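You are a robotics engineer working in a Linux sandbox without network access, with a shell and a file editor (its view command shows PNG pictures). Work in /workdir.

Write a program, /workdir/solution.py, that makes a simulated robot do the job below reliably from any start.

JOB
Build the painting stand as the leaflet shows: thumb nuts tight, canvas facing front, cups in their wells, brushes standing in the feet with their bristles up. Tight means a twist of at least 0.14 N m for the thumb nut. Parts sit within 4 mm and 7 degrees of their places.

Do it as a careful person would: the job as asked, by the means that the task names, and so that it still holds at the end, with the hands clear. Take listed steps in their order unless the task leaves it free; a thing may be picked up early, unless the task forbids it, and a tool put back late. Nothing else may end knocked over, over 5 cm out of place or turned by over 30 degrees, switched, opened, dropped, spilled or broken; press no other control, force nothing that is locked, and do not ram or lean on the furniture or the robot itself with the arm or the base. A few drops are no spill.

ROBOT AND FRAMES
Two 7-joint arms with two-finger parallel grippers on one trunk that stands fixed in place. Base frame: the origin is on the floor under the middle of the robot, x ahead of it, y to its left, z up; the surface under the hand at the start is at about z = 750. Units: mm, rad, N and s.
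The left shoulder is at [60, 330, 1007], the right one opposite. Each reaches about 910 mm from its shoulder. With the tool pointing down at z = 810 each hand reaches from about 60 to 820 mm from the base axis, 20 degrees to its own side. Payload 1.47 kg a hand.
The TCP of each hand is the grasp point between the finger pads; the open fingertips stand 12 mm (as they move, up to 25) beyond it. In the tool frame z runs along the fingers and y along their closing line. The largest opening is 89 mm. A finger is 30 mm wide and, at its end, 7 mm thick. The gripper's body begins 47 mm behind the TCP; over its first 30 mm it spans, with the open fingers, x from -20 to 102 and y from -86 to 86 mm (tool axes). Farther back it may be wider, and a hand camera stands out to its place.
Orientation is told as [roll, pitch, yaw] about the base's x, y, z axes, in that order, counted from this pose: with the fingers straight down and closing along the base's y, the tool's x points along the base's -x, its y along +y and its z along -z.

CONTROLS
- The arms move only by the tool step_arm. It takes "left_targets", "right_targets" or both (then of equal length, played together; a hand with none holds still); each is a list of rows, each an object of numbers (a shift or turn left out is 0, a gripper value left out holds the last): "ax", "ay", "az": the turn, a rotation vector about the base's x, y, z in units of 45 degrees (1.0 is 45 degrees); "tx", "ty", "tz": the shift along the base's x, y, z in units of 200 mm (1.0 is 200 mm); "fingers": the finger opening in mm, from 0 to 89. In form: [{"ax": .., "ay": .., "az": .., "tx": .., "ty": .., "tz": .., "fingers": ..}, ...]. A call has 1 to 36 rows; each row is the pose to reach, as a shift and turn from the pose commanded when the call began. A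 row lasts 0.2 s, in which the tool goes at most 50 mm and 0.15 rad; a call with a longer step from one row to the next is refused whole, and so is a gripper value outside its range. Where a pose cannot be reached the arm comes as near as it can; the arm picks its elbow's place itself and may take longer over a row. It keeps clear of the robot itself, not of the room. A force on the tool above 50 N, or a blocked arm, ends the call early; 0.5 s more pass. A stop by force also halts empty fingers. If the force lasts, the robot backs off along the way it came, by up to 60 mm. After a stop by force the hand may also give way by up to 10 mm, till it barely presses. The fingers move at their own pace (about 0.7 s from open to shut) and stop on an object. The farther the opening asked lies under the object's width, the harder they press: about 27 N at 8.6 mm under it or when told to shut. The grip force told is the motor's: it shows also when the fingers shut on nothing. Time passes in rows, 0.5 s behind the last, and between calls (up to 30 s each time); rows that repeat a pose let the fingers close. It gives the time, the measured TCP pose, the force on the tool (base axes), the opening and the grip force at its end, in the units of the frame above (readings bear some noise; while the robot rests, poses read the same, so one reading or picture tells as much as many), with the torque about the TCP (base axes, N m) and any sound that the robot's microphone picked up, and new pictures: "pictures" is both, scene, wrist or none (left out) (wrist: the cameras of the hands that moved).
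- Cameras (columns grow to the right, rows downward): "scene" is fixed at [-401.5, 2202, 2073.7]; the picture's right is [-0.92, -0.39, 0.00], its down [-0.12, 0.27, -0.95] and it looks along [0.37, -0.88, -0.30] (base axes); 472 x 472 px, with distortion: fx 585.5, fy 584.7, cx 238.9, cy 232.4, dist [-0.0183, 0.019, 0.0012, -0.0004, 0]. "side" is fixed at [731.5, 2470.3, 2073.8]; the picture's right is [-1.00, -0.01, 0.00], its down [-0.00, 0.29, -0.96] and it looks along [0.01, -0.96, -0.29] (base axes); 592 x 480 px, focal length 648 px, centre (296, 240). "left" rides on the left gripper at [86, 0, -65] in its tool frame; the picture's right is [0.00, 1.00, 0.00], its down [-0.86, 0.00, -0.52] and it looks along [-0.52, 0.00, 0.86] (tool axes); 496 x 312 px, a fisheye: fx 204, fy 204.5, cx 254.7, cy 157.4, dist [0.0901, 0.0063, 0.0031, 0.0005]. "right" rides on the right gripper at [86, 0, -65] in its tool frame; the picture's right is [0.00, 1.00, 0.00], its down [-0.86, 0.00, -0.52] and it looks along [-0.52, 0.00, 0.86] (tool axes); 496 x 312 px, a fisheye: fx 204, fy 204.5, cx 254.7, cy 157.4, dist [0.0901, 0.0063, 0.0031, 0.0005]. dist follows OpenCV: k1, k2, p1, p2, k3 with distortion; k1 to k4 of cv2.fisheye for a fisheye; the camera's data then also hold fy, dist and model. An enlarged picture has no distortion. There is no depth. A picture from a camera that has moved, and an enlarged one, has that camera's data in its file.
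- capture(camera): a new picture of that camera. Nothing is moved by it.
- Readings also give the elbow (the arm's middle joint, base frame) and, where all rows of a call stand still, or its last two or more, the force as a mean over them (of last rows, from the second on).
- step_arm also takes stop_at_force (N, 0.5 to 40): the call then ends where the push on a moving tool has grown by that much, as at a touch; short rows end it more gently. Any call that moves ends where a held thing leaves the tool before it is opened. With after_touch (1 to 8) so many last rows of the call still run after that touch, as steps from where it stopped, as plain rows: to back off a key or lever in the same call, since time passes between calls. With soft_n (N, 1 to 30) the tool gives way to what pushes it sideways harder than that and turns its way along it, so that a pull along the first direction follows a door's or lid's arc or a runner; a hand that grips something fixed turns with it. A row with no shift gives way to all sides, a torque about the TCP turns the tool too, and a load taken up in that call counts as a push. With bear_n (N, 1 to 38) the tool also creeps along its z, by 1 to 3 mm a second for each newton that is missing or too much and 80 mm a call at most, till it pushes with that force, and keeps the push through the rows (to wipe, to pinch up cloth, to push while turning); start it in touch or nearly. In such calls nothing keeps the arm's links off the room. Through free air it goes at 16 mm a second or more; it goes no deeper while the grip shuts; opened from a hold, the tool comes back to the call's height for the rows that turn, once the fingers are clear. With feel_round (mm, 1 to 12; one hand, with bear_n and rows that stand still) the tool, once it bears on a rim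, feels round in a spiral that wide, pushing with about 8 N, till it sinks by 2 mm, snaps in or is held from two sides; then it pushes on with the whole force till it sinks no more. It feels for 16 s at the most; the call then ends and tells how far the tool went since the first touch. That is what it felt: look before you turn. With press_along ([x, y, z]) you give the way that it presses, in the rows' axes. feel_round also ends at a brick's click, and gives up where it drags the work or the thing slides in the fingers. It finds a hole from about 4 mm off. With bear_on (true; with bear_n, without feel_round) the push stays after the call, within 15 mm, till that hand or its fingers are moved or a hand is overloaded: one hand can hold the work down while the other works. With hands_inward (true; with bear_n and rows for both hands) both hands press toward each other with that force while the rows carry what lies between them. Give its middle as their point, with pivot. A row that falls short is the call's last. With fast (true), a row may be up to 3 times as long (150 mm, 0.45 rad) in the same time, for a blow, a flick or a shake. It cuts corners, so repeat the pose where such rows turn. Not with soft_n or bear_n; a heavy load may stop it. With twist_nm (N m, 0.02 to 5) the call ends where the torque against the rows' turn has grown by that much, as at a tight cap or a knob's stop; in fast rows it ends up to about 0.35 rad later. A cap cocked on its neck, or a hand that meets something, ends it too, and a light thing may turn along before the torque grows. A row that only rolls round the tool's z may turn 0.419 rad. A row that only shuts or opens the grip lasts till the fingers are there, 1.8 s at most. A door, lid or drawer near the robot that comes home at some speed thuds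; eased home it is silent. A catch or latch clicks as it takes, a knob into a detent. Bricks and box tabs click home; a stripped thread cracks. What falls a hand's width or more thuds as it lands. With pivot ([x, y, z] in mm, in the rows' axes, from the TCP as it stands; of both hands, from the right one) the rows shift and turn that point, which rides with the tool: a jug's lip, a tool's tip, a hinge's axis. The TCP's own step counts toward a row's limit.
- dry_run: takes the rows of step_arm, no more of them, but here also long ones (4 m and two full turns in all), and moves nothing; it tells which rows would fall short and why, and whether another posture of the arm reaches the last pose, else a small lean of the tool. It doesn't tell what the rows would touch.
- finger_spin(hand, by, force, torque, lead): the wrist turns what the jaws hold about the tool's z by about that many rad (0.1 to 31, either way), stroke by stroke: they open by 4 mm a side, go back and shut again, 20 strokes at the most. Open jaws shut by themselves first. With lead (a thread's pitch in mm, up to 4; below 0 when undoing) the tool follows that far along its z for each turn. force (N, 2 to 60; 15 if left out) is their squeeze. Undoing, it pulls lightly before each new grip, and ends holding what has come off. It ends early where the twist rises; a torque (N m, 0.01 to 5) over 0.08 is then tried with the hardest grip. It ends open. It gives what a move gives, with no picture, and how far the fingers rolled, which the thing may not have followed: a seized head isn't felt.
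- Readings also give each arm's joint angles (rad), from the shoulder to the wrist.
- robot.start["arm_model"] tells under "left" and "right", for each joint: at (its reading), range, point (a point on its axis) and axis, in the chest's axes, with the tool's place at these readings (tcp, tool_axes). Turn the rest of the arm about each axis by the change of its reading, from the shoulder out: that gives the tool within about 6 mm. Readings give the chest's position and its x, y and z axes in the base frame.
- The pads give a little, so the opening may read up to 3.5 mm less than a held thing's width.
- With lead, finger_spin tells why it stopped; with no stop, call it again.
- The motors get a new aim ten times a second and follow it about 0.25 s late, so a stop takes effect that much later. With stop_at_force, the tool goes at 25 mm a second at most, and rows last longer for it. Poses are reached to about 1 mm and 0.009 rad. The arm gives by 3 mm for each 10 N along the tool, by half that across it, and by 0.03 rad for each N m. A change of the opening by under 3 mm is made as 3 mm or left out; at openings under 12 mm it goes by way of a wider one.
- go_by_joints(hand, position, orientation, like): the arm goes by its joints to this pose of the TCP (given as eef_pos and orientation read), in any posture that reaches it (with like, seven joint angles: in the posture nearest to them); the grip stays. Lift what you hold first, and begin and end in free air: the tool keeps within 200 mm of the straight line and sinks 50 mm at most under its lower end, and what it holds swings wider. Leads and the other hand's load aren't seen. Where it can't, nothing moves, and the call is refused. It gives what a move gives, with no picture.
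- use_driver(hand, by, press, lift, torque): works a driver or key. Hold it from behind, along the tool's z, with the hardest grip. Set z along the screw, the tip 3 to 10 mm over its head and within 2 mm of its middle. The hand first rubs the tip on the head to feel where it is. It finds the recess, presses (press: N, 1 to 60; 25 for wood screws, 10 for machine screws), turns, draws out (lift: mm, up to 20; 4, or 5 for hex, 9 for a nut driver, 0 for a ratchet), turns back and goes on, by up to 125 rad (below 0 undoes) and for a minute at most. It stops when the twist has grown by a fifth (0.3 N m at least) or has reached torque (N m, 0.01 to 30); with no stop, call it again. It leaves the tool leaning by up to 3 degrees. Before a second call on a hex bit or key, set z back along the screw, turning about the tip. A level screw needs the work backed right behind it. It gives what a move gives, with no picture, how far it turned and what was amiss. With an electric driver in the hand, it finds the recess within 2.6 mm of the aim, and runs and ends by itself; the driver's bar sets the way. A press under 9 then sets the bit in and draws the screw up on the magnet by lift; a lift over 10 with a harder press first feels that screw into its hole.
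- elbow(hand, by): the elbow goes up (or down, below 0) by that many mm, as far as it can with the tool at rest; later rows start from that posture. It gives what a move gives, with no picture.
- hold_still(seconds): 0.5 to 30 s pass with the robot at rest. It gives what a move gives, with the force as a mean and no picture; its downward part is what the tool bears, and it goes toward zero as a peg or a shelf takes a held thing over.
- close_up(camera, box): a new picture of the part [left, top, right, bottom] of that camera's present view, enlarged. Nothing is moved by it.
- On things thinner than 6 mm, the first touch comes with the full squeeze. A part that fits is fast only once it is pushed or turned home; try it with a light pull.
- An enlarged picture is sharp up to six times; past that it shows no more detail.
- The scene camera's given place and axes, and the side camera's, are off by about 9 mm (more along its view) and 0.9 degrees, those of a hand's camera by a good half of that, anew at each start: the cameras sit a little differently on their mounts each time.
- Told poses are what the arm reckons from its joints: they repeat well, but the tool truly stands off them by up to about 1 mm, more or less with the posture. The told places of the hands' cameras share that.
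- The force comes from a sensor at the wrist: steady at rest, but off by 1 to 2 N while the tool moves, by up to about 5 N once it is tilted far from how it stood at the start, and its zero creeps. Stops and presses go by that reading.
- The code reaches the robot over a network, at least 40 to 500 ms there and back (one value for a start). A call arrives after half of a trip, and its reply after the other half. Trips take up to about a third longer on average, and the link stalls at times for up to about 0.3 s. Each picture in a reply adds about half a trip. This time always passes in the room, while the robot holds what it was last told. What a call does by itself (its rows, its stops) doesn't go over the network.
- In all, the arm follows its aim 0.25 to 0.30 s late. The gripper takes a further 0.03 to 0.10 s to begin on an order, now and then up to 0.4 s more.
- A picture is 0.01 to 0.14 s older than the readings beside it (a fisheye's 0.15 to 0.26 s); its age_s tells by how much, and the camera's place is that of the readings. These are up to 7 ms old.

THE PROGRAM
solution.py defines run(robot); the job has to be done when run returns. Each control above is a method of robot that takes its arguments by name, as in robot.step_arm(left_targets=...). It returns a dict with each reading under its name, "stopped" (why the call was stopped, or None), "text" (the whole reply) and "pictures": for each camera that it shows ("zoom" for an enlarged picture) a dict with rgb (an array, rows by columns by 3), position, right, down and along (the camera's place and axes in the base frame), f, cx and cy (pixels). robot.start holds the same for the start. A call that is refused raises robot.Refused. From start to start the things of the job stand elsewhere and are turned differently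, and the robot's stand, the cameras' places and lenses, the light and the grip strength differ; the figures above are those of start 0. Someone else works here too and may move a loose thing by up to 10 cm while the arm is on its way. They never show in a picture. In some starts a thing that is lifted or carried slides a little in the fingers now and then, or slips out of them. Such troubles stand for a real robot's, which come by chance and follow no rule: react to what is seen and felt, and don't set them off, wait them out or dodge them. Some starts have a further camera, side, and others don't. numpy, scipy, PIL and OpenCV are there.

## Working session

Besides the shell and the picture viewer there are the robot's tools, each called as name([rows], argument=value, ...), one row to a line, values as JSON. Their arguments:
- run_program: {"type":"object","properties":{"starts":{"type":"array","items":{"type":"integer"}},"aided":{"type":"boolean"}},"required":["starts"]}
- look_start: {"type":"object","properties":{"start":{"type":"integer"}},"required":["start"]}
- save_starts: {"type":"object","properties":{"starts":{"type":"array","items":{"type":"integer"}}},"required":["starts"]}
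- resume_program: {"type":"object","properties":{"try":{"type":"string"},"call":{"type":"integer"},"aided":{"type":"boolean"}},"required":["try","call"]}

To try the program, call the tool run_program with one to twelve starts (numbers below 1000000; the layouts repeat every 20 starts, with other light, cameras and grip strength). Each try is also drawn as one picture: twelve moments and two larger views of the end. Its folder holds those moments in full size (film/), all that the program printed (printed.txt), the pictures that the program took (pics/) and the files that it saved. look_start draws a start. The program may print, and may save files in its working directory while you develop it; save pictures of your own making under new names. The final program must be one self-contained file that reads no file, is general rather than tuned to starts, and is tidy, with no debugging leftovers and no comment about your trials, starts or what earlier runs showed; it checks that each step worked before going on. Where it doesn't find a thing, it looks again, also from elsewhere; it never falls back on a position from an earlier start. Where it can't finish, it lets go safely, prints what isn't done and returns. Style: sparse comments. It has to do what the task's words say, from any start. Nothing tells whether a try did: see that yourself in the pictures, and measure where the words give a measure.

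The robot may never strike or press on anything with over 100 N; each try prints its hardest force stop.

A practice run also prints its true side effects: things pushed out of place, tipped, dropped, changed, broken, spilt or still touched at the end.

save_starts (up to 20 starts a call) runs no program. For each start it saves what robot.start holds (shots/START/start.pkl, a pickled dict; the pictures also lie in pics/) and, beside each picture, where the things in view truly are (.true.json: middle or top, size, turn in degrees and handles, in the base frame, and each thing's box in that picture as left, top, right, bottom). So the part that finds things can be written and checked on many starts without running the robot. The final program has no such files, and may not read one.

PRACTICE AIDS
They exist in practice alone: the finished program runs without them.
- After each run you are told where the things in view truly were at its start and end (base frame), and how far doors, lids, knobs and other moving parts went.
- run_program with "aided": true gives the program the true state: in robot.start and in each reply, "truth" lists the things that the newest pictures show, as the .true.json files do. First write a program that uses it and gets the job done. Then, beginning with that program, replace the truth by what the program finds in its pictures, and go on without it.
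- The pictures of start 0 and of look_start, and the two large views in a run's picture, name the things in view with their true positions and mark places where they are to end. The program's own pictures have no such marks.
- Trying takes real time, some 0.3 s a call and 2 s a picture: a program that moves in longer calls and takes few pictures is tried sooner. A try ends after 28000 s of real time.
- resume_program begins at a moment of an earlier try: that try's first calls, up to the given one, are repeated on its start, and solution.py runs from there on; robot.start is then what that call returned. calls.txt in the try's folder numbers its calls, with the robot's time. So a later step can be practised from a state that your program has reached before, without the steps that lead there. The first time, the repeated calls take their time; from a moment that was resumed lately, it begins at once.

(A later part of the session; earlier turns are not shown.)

```bash
cd /workdir && cat src/00_head.py src/45_arm.py src/50_plan.py
```

```text
"""Builds the painting stand of the leaflet with two arms and their hand cameras.

Lengths are in mm, angles in rad, forces in N. A pose is a 4 x 4 matrix in the base frame.
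"""
import contextlib
import copy
import functools
import itertools

import cv2
import numpy as np
from scipy.sparse.csgraph import dijkstra
from scipy.spatial.transform import Rotation

HANDS = ('left', 'right')
X, Y, Z = np.eye(3)
DEG = np.pi / 180


# ---------------------------------------------------------------- geometry

def turn(vector):
    return cv2.Rodrigues(np.asarray(vector, float))[0]


def turn_of(R):
    return Rotation.from_matrix(R[:3, :3]).as_rotvec()


def pose(p=(0, 0, 0), R=None):
    T = np.eye(4)
    T[:3, 3] = p
    if R is not None:
        T[:3, :3] = R
    return T


def spin(vector):
    return pose(R=turn(vector))


def inv(T):
    return pose(-T[:3, :3].T @ T[:3, 3], T[:3, :3].T)


def apply(T, points):
    return np.asarray(points, float) @ T[:3, :3].T + T[:3, 3]


def nudged(T, twist):
    """T shifted and turned about its own origin, both in base axes."""
    return pose(T[:3, 3] + twist[:3], turn(twist[3:]) @ T[:3, :3])


def twist_between(A, B):
    return np.r_[B[:3, 3] - A[:3, 3], turn_of(B[:3, :3] @ A[:3, :3].T)]


def norm(v):
    return np.linalg.norm(v, axis=-1)


def unit(v):
    v = np.asarray(v, float)
    return v / (norm(v)[..., None] + 1e-12)


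def cross(a, b):
    return a[..., [1, 2, 0]] * b[..., [2, 0, 1]] - a[..., [2, 0, 1]] * b[..., [1, 2, 0]]


def angle(a, b):
    return np.arccos(np.clip(np.sum(unit(a) * unit(b), axis=-1), -1, 1))


CORNERS = np.array(list(itertools.product((-1., 1.), repeat=3)))


class Boxes:
    """A set of oriented boxes."""

    def __init__(self, centre=(), half=(), axes=None):
        self.centre = np.asarray(centre, float).reshape(-1, 3)
        self.half = np.asarray(half, float).reshape(-1, 3)
        self.axes = np.tile(np.eye(3), (len(self.half), 1, 1)) if axes is None else np.asarray(axes)

    @staticmethod
    def spans(*spans):
        s = np.array(spans, float).reshape(-1, 3, 2)
        return Boxes(s.mean(2), np.abs(s[..., 1] - s[..., 0]) / 2)

    @staticmethod
    def join(sets):
        sets = [Boxes()] + list(sets)
        return Boxes(*(np.concatenate([getattr(s, k) for s in sets]) for k in ('centre', 'half', 'axes')))

    def __len__(self):
        return len(self.half)

    def __add__(self, other):
        return Boxes.join([self, other])

    def __getitem__(self, which):
        return Boxes(self.centre[which], self.half[which], self.axes[which].reshape(-1, 3, 3))

    def at(self, T):
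        return Boxes(apply(T, self.centre), self.half, T[:3, :3] @ self.axes)

    def grown(self, by):
        return Boxes(self.centre, np.maximum(self.half + by, 0.01), self.axes)

    def corners(self):
        return (self.centre[:, None] + (CORNERS * self.half[:, None]) @ self.axes.transpose(0, 2, 1)).reshape(-1, 3)

    def distance(self, points):
        """From each point to each box."""
        local = (np.asarray(points)[None] - self.centre[:, None]) @ self.axes
        return norm(np.maximum(np.abs(local) - self.half[:, None], 0)).T

    def hides(self, points, eye):
        if not len(self) or not len(points):
            return np.zeros(len(points), bool)
        start = (points[None] - self.centre[:, None]) @ self.axes
        ray = (eye - points)[None] @ self.axes
        ray[np.abs(ray) < 1e-9] = 1e-9
        a, b = (-self.half[:, None] - start) / ray, (self.half[:, None] - start) / ray
        enter, leave = np.minimum(a, b).max(2), np.maximum(a, b).min(2)
        return ((leave > np.maximum(enter, 0)) & (enter < 1)).any(0)

    def gaps(self, other, limit=40.0):
        """Per box, a lower bound of its distance to the other set; below 0 where they overlap."""
        out = np.full(len(self), float(limit))
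        if not len(self) or not len(other):
            return out
        i, j = np.nonzero(other.distance(self.centre) - norm(self.half)[:, None] < limit)
        if not len(i):
            return out
        A, a, b = self.axes[i].transpose(0, 2, 1), self.half[i], other.half[j]
        R = A @ other.axes[j]
        t = np.einsum('nij,nj->ni', A, other.centre[j] - self.centre[i])
        M = np.abs(R)
        gap = np.maximum((np.abs(t) - a - np.einsum('nij,nj->ni', M, b)).max(1),
                         (np.abs(np.einsum('ni,nij->nj', t, R)) - b - np.einsum('ni,nij->nj', a, M)).max(1))
        p, q = [1, 2, 0], [2, 0, 1]
        across = (np.abs(t[:, q, None] * R[:, p] - t[:, p, None] * R[:, q])
                  - a[:, p, None] * M[:, q] - a[:, q, None] * M[:, p]
                  - b[:, None, p] * M[:, :, q] - b[:, None, q] * M[:, :, p])
        length = np.sqrt(np.maximum(1 - R ** 2, 1e-12))
        gap = np.maximum(gap, np.where(length > 0.05, across / length, -1e9).max((1, 2)))
        np.minimum.at(out, i, gap)
        return out

    def gap(self, other, limit=40.0):
        return self.gaps(other, limit).min(initial=limit)


class Trouble(Exception):
    """A step did not work out; the message says how."""


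class NoWay(Trouble):
    pass


def row_for(A, B, fingers=None):
    twist = twist_between(A, B)
    row = dict(zip(('tx', 'ty', 'tz', 'ax', 'ay', 'az'), np.r_[twist[:3] / 200, twist[3:] / (45 * DEG)].tolist()))
    return row if fingers is None else row | {'fingers': float(np.clip(fingers, 0, OPEN))}


class Arm:
    """One arm: its last readings, the pose that it was last told, and what it holds."""

    def __init__(self, rig, name, start):
        self.rig, self.name = rig, name
        self.side = 1 if name == 'left' else -1
        self.chain = Chain(start['arm_model'][name], pose(start['chest position'], np.array(start['chest axes']).T))
        self.eye, self.lens = Eye(), start['pictures'][name]
        self.load = self.hold = self.station = None
        self.read(start)
        self.aim = self.T.copy()

    def read(self, reply):
        def get(key):
            return np.array(reply[f'{self.name}_{key}'], float)
        self.T = pose(get('eef_pos'), Rotation.from_euler('xyz', get('orientation')).as_matrix() @ TOOL_DOWN)
        self.q, self.width = get('joint angles'), float(get('width'))
        self.force, self.torque = get('wrist_force'), get('ft_torque')
        if self.load:
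            self.load.T = self.T @ self.hold

    @property
    def other(self):
        return self.rig.arms[1 - self.rig.arms.index(self)]

    @property
    def boxes(self):
        return hand_boxes(self.width) + (self.load.kind.solid.at(self.hold) if self.load else Boxes())

    def ask(self, control, **arguments):
        robot = self.rig.robot
        try:
            return getattr(robot, control)(**arguments)
        except robot.Refused as refusal:
            raise Trouble(f'{control} was refused: {refusal}') from None

    def call(self, control, **arguments):
        reply = self.ask(control, **arguments)
        for arm in self.rig.arms:
            arm.read(reply)
        self.station = None
        return reply

    def rows(self, poses, fingers=None, **options):
        """Plays the poses; gives why that was stopped, or None."""
        poses = through([self.aim, *poses], 45)
        for first in range(0, len(poses), 36):
            piece = poses[first:first + 36]
            rows = [row_for(self.aim, T, fingers) for T in piece]
            reply = self.call('step_arm', **{f'{self.name}_targets': rows}, **options)
            if reply['stopped']:
                self.aim = self.T.copy()
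                return reply['stopped']
            self.aim = raised(piece[-1], (self.T[2, 3] - piece[-1][2, 3]) * ('bear_n' in options))
        return None

    def move(self, T, step=30.0, **options):
        return self.rows(between(self.aim, T, step), **options)

    def shift(self, T, **options):
        """A fine move to T that also makes up for much of the arm's present miss."""
        return self.move(nudged(T, np.repeat((0.5, 1), 3) * twist_between(self.T, self.aim)), **options)

    def grip(self, opening):
        self.rows([self.aim], fingers=opening)

    def rest(self, seconds=0.5):
        self.call('hold_still', seconds=seconds)

    def swing(self, q):
        T = self.chain.forward(q)[0][0]
        angles = Rotation.from_matrix(T[:3, :3] @ TOOL_DOWN).as_euler('xyz')
        try:
            reply = self.call('go_by_joints', hand=self.name, position=T[:3, 3].tolist(), orientation=angles.tolist(),
                              like=q.tolist())
        except Trouble:
            if np.abs(q - self.q).max() > 0.35:
                return self.swing((q + self.q) / 2) or self.swing(q)
            return self.move(T, 20)
        self.aim = self.T.copy() if reply['stopped'] else T
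        return reply['stopped']

    def view(self, picture):
        if self.station is None:
            self.station = Station(self.eye, camera_pose(picture), blind_boxes(self.width).at(self.T))
        return View(picture, self.station)

    def whole_view(self):
        self.rest()
        return self.view(self.ask('capture', camera=self.name)['pictures'][self.name])

    def zoom(self, middle, half):
        size = np.array(self.lens['rgb'].shape[1::-1])
        half = np.clip(half, size[0] / 12, size[1] / 2)
        middle = np.clip(middle, half, size - half)
        box = np.r_[middle - half, middle + half].round().astype(int).tolist()
        return self.view(self.ask('close_up', camera=self.name, box=box)['pictures']['zoom'])

    def close_ups(self, *groups):
        """A close-up of each group of points that is in view."""
        if self.station is None:
            self.rest()
        whole, views = View(self.lens, Station(self.eye, self.T @ CAMERA, Boxes())), []
        for points in groups:
            uv = whole.project(points)
            uv = uv[whole.inside(uv, -20)]
            if len(uv):
                views.append(self.zoom((uv.min(0) + uv.max(0)) / 2, np.ptp(uv, axis=0).max() / 2 + 4))
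        return views


# ---------------------------------------------------------------- planning

LIFT, HOVER, GAPE = 40.0, 20.0, 10.0


class Part:
    """A part where it was last seen. It is sure if no other way of lying suits the pictures."""

    def __init__(self, kind, T):
        self.kind, self.T, self.lift = kind, T, LIFT
        self.built = self.flat = self.sure = self.inspected = False
        self.failed, self.home, self.hosts = [], None, []

    def found_at(self, body):
        self.T, self.flat = body.T, body.flat
        self.sure = body.score > SURE and body.lead > 0.05 * body.count

    @property
    def boxes(self):
        return self.kind.solid.at(self.T)

    @property
    def place(self):
        return self.T[:3, 3]


class Room:
    """All that one arm has to keep clear of. The other arm counts at the given postures."""

    def __init__(self, arm, without=(), postures=None):
        self.arm, other = arm, arm.other
        self.things = Boxes.join([arm.rig.fixed, arm.rig.props]
                                 + [p.boxes for p in arm.rig.parts if p not in without and p is not arm.load])
        self.boxes, self.balls, self.radii = self.things, np.zeros((0, 3)), np.zeros(0)
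        postures = [other.q] if postures is None else postures
        if len(postures):
            poses, balls = other.chain.spheres(np.array(postures))
            self.boxes += placed(other.boxes, poses)
            self.balls, self.radii = balls.reshape(-1, 3), np.tile(Chain.RADII, len(poses))

    def links(self, q):
        """How far the links stay from it all, per posture."""
        balls = self.arm.chain.spheres(q)[1][:, 4:]
        radii = Chain.RADII[4:]
        gap = (self.boxes.distance(balls.reshape(-1, 3)).min(1).reshape(len(balls), -1) - radii).min(1)
        mutual = norm(balls[:, :, None] - self.balls) - radii[:, None] - self.radii
        return np.minimum(gap, mutual.min((1, 2), initial=99) - 10)

    def gaps(self, q, body):
        """How far the links, and the boxes that ride on the tool, stay from it all and from the arm itself."""
        poses, balls = self.arm.chain.spheres(q)
        local = (balls[:, :11] - poses[:, None, :3, 3]) @ poses[:, :3, :3]
        own = body.distance(local.reshape(-1, 3)).min(1).reshape(len(q), -1) - Chain.RADII[:11] + 10
        gap = np.minimum(np.minimum(self.links(q) - 5, own.min(1)), gaps_at(body, poses, self.boxes).min(1))
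        if len(self.balls):
            local = (self.balls - poses[:, None, :3, 3]) @ poses[:, :3, :3]
            theirs = body.distance(local.reshape(-1, 3)).min(1).reshape(len(q), -1) - self.radii - 8
            gap = np.minimum(gap, theirs.min(1))
        return gap


def route(arm, goal, room, margin):
    """Postures that lead to the goal by straight moves of the joints, or None. Away from its ends it keeps the margin."""
    chain, body = arm.chain, arm.boxes
    ends = np.array([arm.q, goal])
    ends_at = chain.forward(ends)[0]
    end_gaps = room.gaps(ends, body)
    reach = norm(body.corners()).max()
    low = np.minimum(ends_at[:, :2, 3].min(0) - 30, arm.rig.middle[:2] - (150, 450))
    high = np.maximum(ends_at[:, :2, 3].max(0) + 30, arm.rig.middle[:2] + (150, 450))

    def clear(q):
        poses = chain.forward(q)[0]
        off = norm(poses[:, None, :3, 3] - ends_at[:, :3, 3])
        need = np.minimum((np.minimum(end_gaps - 1, 0.7 * end_gaps) + 0.15 * off).min(1), margin)
        over_table = ((poses[:, :2, 3] > low) & (poses[:, :2, 3] < high)).all(1)
        return (room.gaps(q, body) > need) & (over_table | (arm.load is None))

    def passable(a, b):
        poses, balls = chain.spheres(np.linspace(a, b, 7))
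        length = max(norm(np.diff(balls, axis=0)).sum(0).max(), norm(np.diff(poses[:, :3, 3], axis=0)).sum()
                     + reach * sum(norm(twist_between(A, B)[3:]) for A, B in zip(poses, poses[1:])))
        q = np.linspace(a, b, int(length / 14) + 3)[1:-1]
        return all(clear(part).all() for part in (q[2::5], q) if len(part))

    nodes, known = ends, {}
    random = np.random.default_rng(0)
    for scatter in (0, 0.15, 0.35, 0.7, None):
        cost = np.abs((nodes[:, None] - nodes) * (1, 1, 1, 1, 0.7, 0.7, 0.5)).max(2) + 0.25 * norm(nodes[:, None] - nodes) + 0.6
        for _ in range(250):
            for (i, j), good in known.items():
                if not good:
                    cost[i, j] = cost[j, i] = 0
            before = dijkstra(cost, indices=1, return_predecessors=True)[1]
            if before[0] < 0:
                break
            path = [0]
            while path[-1] != 1:
                path.append(before[path[-1]])
            for edge in zip(path, path[1:]):
                if edge not in known:
                    known[edge] = passable(*nodes[list(edge)])
                if not known[edge]:
                    break
            else:
                return list(nodes[path[1:]])
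        if scatter is None:
            return None
        q = np.r_[np.repeat(np.linspace(arm.q, goal, 5), 8, 0), np.repeat(ends, 12, 0)]
        q += scatter * random.normal(size=q.shape) * np.repeat((1, 0.3), (40, 24))[:, None]
        poses = chain.forward(q)[0]
        poses[:40, :3, 3] += np.tile([(0, 0, 40), (0, 0, 90), (0, 0, 160), (-30, 0, 240), (-70, 0, 40), (-90, 0, 140),
                                      (-30, 110 * arm.side, 60), (-60, 200 * arm.side, 150)], (5, 1))
        poses[40:, :3, 3] += random.normal(size=(24, 3)) * 35 + 30 * (Z - poses[40:, :3, 2])
        q = np.clip(chain.solve(poses, q, 8)[0], chain.low + 0.1, chain.high - 0.1)
        nodes = np.r_[nodes, q[clear(q)]]


def travel(arm, goal):
    room = Room(arm)
    path = route(arm, goal, room, 20) or route(arm, goal, room, 8)
    if path is None:
        raise NoWay(f'the {arm.name} arm finds no free way')
    for q in path:
        pieces = int(np.abs((q - arm.q) * (1, 1, 1, 1, 0.7, 0.7, 0.35)).max() / 1.0) + 1
        for stop in np.linspace(arm.q, q, pieces + 1)[1:]:
            if arm.swing(stop):
                raise Trouble(f'the {arm.name} arm was stopped on its way')


def reachable(arm, poses, room, near):
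    """For each pose the postures that keep the links clear, with their costs."""
    q, cost = arm.chain.postures(poses, near)
    found = np.isfinite(cost)
    if found.any():
        gap = room.links(q[found])
        cost[found] += np.where(gap > 12, np.maximum(40 - gap, 0) / 30, np.inf)
    return q, cost


def strides(q, near):
    return np.abs(q - near) @ (0.25, 0.25, 0.2, 0.2, 0.15, 0.15, 0.06)


def sphere_of_eyes(elevations, distances, step=22.5):
    return np.array([d * np.array([np.cos(e) * np.cos(a), np.cos(e) * np.sin(a), np.sin(e)])
                     for d in distances for e in np.array(elevations) * DEG for a in np.arange(0, 360, step) * DEG])


def vantages(arm, spot, eyes, costs, room, sights=None):
    """Postures, best first, that put the camera at one of the eyes and show the spot."""
    order = np.argsort(costs)[:70]
    poses, total = [], []
    for k in order[np.isfinite(costs[order])]:
        along = unit(spot - eyes[k])
        right = unit(cross(Z, along))
        for roll in (0, 35, -35, 80, -80, 180):
            for dip in (0, -22):
                camera = np.c_[right, cross(along, right), along] @ turn(roll * DEG * Z) @ turn(dip * DEG * X)
                poses.append(pose(eyes[k], camera) @ inv(CAMERA))
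                total.append(costs[k] + 0.002 * abs(roll) + 0.005 * abs(dip))
    if not poses:
        return
    poses, total = np.array(poses), np.array(total)
    total += 0.6 * angle(poses[:, :3, 2], -Z) ** 2
    body = hand_boxes(OPEN)
    found = []
    for batch in np.array_split(np.argsort(total), len(total) // 40 + 1):
        batch = batch[gaps_at(body, poses[batch], room.boxes).min(1) > 18]
        if sights is not None:
            batch = [k for k in batch if blind_boxes(OPEN).at(poses[k]).hides(sights, apply(poses[k], CAMERA[:3, 3])).mean() < 0.3]
        if len(batch):
            q, cost = reachable(arm, poses[batch], room, arm.q)
            cost += strides(q, arm.q)
            best = cost.argmin(1)
            q, cost = q[np.arange(len(q)), best], 0.5 * cost.min(1) + total[batch]
            found += [(c, p) for c, p, gap in zip(cost, q, room.gaps(q, body)) if np.isfinite(c) and gap > 12]
        if len(found) >= 16:
            yield from (p for _, p in sorted(found, key=lambda f: f[0]))
            found = []
    yield from (p for _, p in sorted(found, key=lambda f: f[0]))


def in_sight(part, spots, radius, eyes, blind):
    """Per eye, how much of the part's edges near the spots is in view."""
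    amounts = []
    for eye in eyes:
        P, _, out, weight, kind = part.kind.seen_from(apply(inv(part.T), eye), 600)
        P = apply(part.T, P + 0.3 * out)
        near = norm(P[:, None] - spots).min(1) < radius
        amounts.append((weight * np.where(kind == 1, 0.3, 1))[near][~blind.hides(P[near], eye)].sum())
    return np.array(amounts)


def grid_on(faces, axis, spacing, most):
    """Points in the middle plane of a pinch."""
    points = []
    for centre, half in zip(faces.centre, faces.half):
        counts = [1 if k == axis else int(min(2 * h / spacing, most)) // 2 * 2 + 1 for k, h in enumerate(half)]
        points += [centre + half * p for p in itertools.product(*[(2 * np.arange(n) + 1) / n - 1 for n in counts])]
    return np.array(points)


@functools.cache
def grasps_of(kind):
    """Tool poses in the part's frame, with widths, middles of the touch, and costs."""
    found = []
    for axis, faces in kind.pinches:
        across, u, v = np.roll(np.eye(3), -axis, 0)
        width = 2 * faces.half[0, axis]
        patch, sites = grid_on(faces, axis, 1.5, 70), grid_on(faces, axis, 10, 24)
        patch = patch[::len(patch) // 1200 * 2 + 1]
        if len(sites) > 45:
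            sites = grid_on(faces, axis, 18, 8)
        for t in np.arange(0, 360, 7.5 if len(sites) < 10 else 15) * DEG:
            along = np.cos(t) * u + np.sin(t) * v
            side = cross(across, along)
            offsets = [deep * along + wide * side for deep in (-6, -3, 0, 0.9, 1.5, 2.7, 6, 10, 14)
                       for wide in ((0, -6, 6, -11, 11) if width == 26 and kind.round else (0,))]
            tips = (sites[:, None] + offsets).reshape(-1, 3)
            depth, aside = (tips @ along)[:, None] - patch @ along, (tips @ side)[:, None] - patch @ side
            touch = (depth > 0) & (depth < 30) & (np.abs(aside) < 15)
            count = touch.sum(1) + 1e-9
            middle = touch @ patch / count[:, None]
            lever = np.sqrt(np.maximum(touch @ norm(patch) ** 2 / count - norm(middle) ** 2, 0.01))
            bite, lopsided = (touch * depth).sum(1) / count, np.abs((touch * aside).sum(1)) / count
            cost = 4 / lever + 3 / (bite + 0.01) + (lopsided / 11) ** 2
            good = (count > 2) & (bite > 1.3)
            for k in np.nonzero(good & (cost < cost[good].min(initial=9) + 2))[0]:
                found += [(pose(tips[k] - tip_of(width) * along, np.c_[cross(s * across, along), s * across, along]),
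                           width, middle[k], cost[k] + 0.5 * kind.weight * norm(middle[k]) / lever[k]) for s in (1, -1)]
    poses, widths, middles, costs = (np.array(c) for c in zip(*found))
    free = gaps_at(PALM, poses, kind.solid, 8).min(1) > 6
    for width in np.unique(widths):
        free[widths == width] &= gaps_at(finger_boxes(width + 6)[:4], poses[widths == width], kind.solid, 3).min(1) > 1.7
    return poses[free], widths[free], middles[free], costs[free]


def hand_costs(poses, widths, boxes):
    """What it costs to have the open hand this close to the boxes; endless where it would touch."""
    costs = np.zeros(len(poses))
    for width in np.unique(widths):
        which = np.nonzero(widths == width)[0]
        body = hand_boxes(width, GAPE)
        for some, least, fine in ((slice(0, 2), 1.2, 4.0), (slice(2, 4), 1.5, 5.0), (slice(4, None), 4.0, 14.0)):
            which = which[np.isfinite(costs[which])]
            gap = gaps_at(body[some], poses[which], boxes, fine).min(1, initial=fine)
            costs[which] += np.where(gap > least, ((fine - gap) / (fine - least)) ** 2, np.inf)
    return costs


def leaning(frames, grasps):
    """Per pose of the part and per grasp, what the hand's lean costs."""
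    tilt = np.arccos(np.clip(-frames[:, 2, :3] @ grasps[:, :3, 2].T, -1, 1))
    roll = np.abs(frames[:, 2, :3] @ grasps[:, :3, 1].T)
    return np.where((tilt < 91 * DEG) & (roll < 0.98), 0.7 * tilt ** 2 + 4 * roll ** 2 + 3 * (roll > 0.75), np.inf)


class Plan:
    """How one arm takes a part and brings it to a goal that it nears from above by the stroke.
    With a giver, the other arm's plan, it takes the part from that arm."""

    def __init__(self, arm, part, start, grasp, width, goal, stroke):
        self.arm, self.part, self.start, self.grasp = arm, part, start, grasp
        self.width, self.goal, self.stroke = width, goal, stroke
        self.pick = self.pick_way = self.put = self.put_way = self.cost = self.giver = None

    @property
    def shut(self):
        return max(self.width - 9, 0)

    def can_pick(self, room):
        at = self.start @ self.grasp
        self.pick_way = self.way_out(room, self.start, self.part.lift)
        if self.pick_way is not None:
            self.pick = posture_for(room, [pose(self.pick_way) @ at, at, raised(at, self.part.lift)], self.arm.q)
        return self.pick is not None

    def can_put(self, room, near):
        at = self.goal @ self.grasp
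        self.put, self.put_way = None, self.way_out(room, self.goal, self.stroke + HOVER)
        if self.put_way is not None:
            hover = pose(self.goal[:3, :3] @ self.part.kind.aside) @ raised(at, self.stroke + HOVER)
            self.put = posture_for(room, [hover, raised(at, self.stroke), at, pose(self.put_way) @ at], near)
        return self.put is not None

    def way_out(self, room, T, rise):
        """A shift that takes the open hand clear of the part at T, if the hand can also rise with it from there."""
        at = T @ self.grasp
        sweep = np.array([at] + between(at, raised(at, rise), 15))
        if not np.isfinite(hand_costs(sweep, np.full(len(sweep), self.width), room.things)).all():
            return None
        back = -at[:3, 2]
        shifts = [45 * unit(w) for w in (back, back + Z, Z, back * (1, 1, 0) + 0.3 * Z, back * (1, 1, 0) + 1e-3 * Z)]
        poses = np.array([pose(s * shift) @ at for shift in shifts for s in (0.2, 0.45, 0.7, 1)])
        gaps = gaps_at(hand_boxes(self.width + GAPE), poses, room.things + self.part.kind.solid.at(T), 10)
        gaps = gaps.min(1).reshape(len(shifts), -1)
        good = np.nonzero((gaps.min(1) > 1.6) & (gaps[:, -1] > 5.5))[0]
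        return shifts[good[np.argmax(gaps[good, -1] - 0.3 * good)]] if len(good) else None


def best_plan(rig, part, goal, stroke=0.0, spots=np.zeros((1, 3))):
    """The best plan to bring the part to the goal, which is a seat if it has a stroke; or None."""
    kind = part.kind
    grasps, widths, middles, base = grasps_of(kind)
    turns = np.array(kind.turns)
    rooms = [Room(arm, [part], []) for arm in rig.arms]
    things = rooms[0].things
    ends = [part.T @ turns, goal @ turns]
    costs = [leaning(frames, grasps) for frames in ends]
    if stroke:
        held = turns[:, None] @ grasps
        ways = (spots.mean(0) - (held @ CAMERA)[..., :3, 3])[..., None, :] @ (held @ CAMERA)[..., :3, :3]
        unseen = np.abs(np.arctan2(ways[..., 0, 1], ways[..., 0, 2])) > 38 * DEG
        costs[1] += kind.fancy(held, middles @ turns[:, :3, :3].transpose(0, 2, 1)) + 1.5 * unseen
    tilt_bound = base + costs[0].min(0) + costs[1].min(0)
    for frames, cost, lifts in zip(ends, costs, ((0,), np.linspace(0, stroke, int(stroke / 45) + 2))):
        for lift in lifts:
            hopeful = base + costs[0].min(0) + costs[1].min(0) < min(tilt_bound.min() + 12, 99)
            i, g = np.nonzero(np.isfinite(cost) & hopeful)
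            near = things[things.distance(frames[:, :3, 3]).min(0) < 330]
            cost[i, g] += hand_costs(raised(frames[i] @ grasps[g], lift), widths[g], near) * (0.3 if lift else 1)
            cost[:, ~hopeful] = np.inf
    bound = base + costs[0].min(0) + costs[1].min(0)
    options = []
    for arm, room in zip(rig.arms, rooms):
        totals = []
        for frames, cost in zip(ends, costs):
            i, g = np.nonzero(np.isfinite(cost + bound))
            total = np.full(cost.shape, np.inf)
            if len(i):
                order = np.argsort(cost[i, g] + bound[g])
                i, g = i[order], g[order]
                poses = frames[i] @ grasps[g]
                keys = np.c_[poses[:, :3, 1:3].reshape(-1, 6) / 0.3, poses[:, :3, 3] / 90].round()
                _, first, group = np.unique(keys, axis=0, return_index=True, return_inverse=True)
                ease = np.full(len(first), np.inf)
                tried = np.argsort(first)[:110]
                ease[tried] = reachable(arm, poses[first[tried]], room, arm.q)[1].min(1)
                total[i, g] = cost[i, g] + 0.6 * ease[group.ravel()]
                if stroke and frames is ends[1]:
                    total[i, g] += 2 * np.maximum(arm.side * poses[:, 1, 2] + 0.3, 0)
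                for who, T in part.failed:
                    total[i, g] += 1.5 * (who is arm) * ((poses[:, :3, :3] * T[:3, :3]).sum((1, 2)) > 2.8)
            totals.append(total)
        for _ in range(3):
            i, j = totals[0].argmin(0), totals[1].argmin(0)
            total = base + totals[0].min(0) + totals[1].min(0)
            options += [(total[g], room, g, i[g], j[g]) for g in np.argsort(total)[:60] if np.isfinite(total[g])]
            totals[1][j, np.arange(len(j))] = np.inf
    for cost, room, g, i, j in sorted(options, key=lambda o: o[0])[:120]:
        plan = Plan(room.arm, part, ends[0][i] @ inv(turns[j]), turns[j] @ grasps[g], widths[g], goal, stroke)
        if plan.can_pick(room) and plan.can_put(room, plan.pick):
            plan.cost = cost
            return plan
    return None


def posture_for(room, poses, near):
    """The best posture at the first pose from which rows can follow all the others."""
    arm = room.arm
    q, cost = reachable(arm, poses[0][None], room, near)
    q, cost = q[np.isfinite(cost)], cost[np.isfinite(cost)]
    if not len(q):
        return None
    path, good = arm.chain.follow(through(poses), q)
    good &= room.links(path.reshape(-1, 7)).reshape(len(q), -1).min(1) > 8
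    cost = cost + strides(q, near) + 0.5 * arm.chain.strain(path).max(1)
    return q[np.where(good, cost, np.inf).argmin()] if good.any() else None
```

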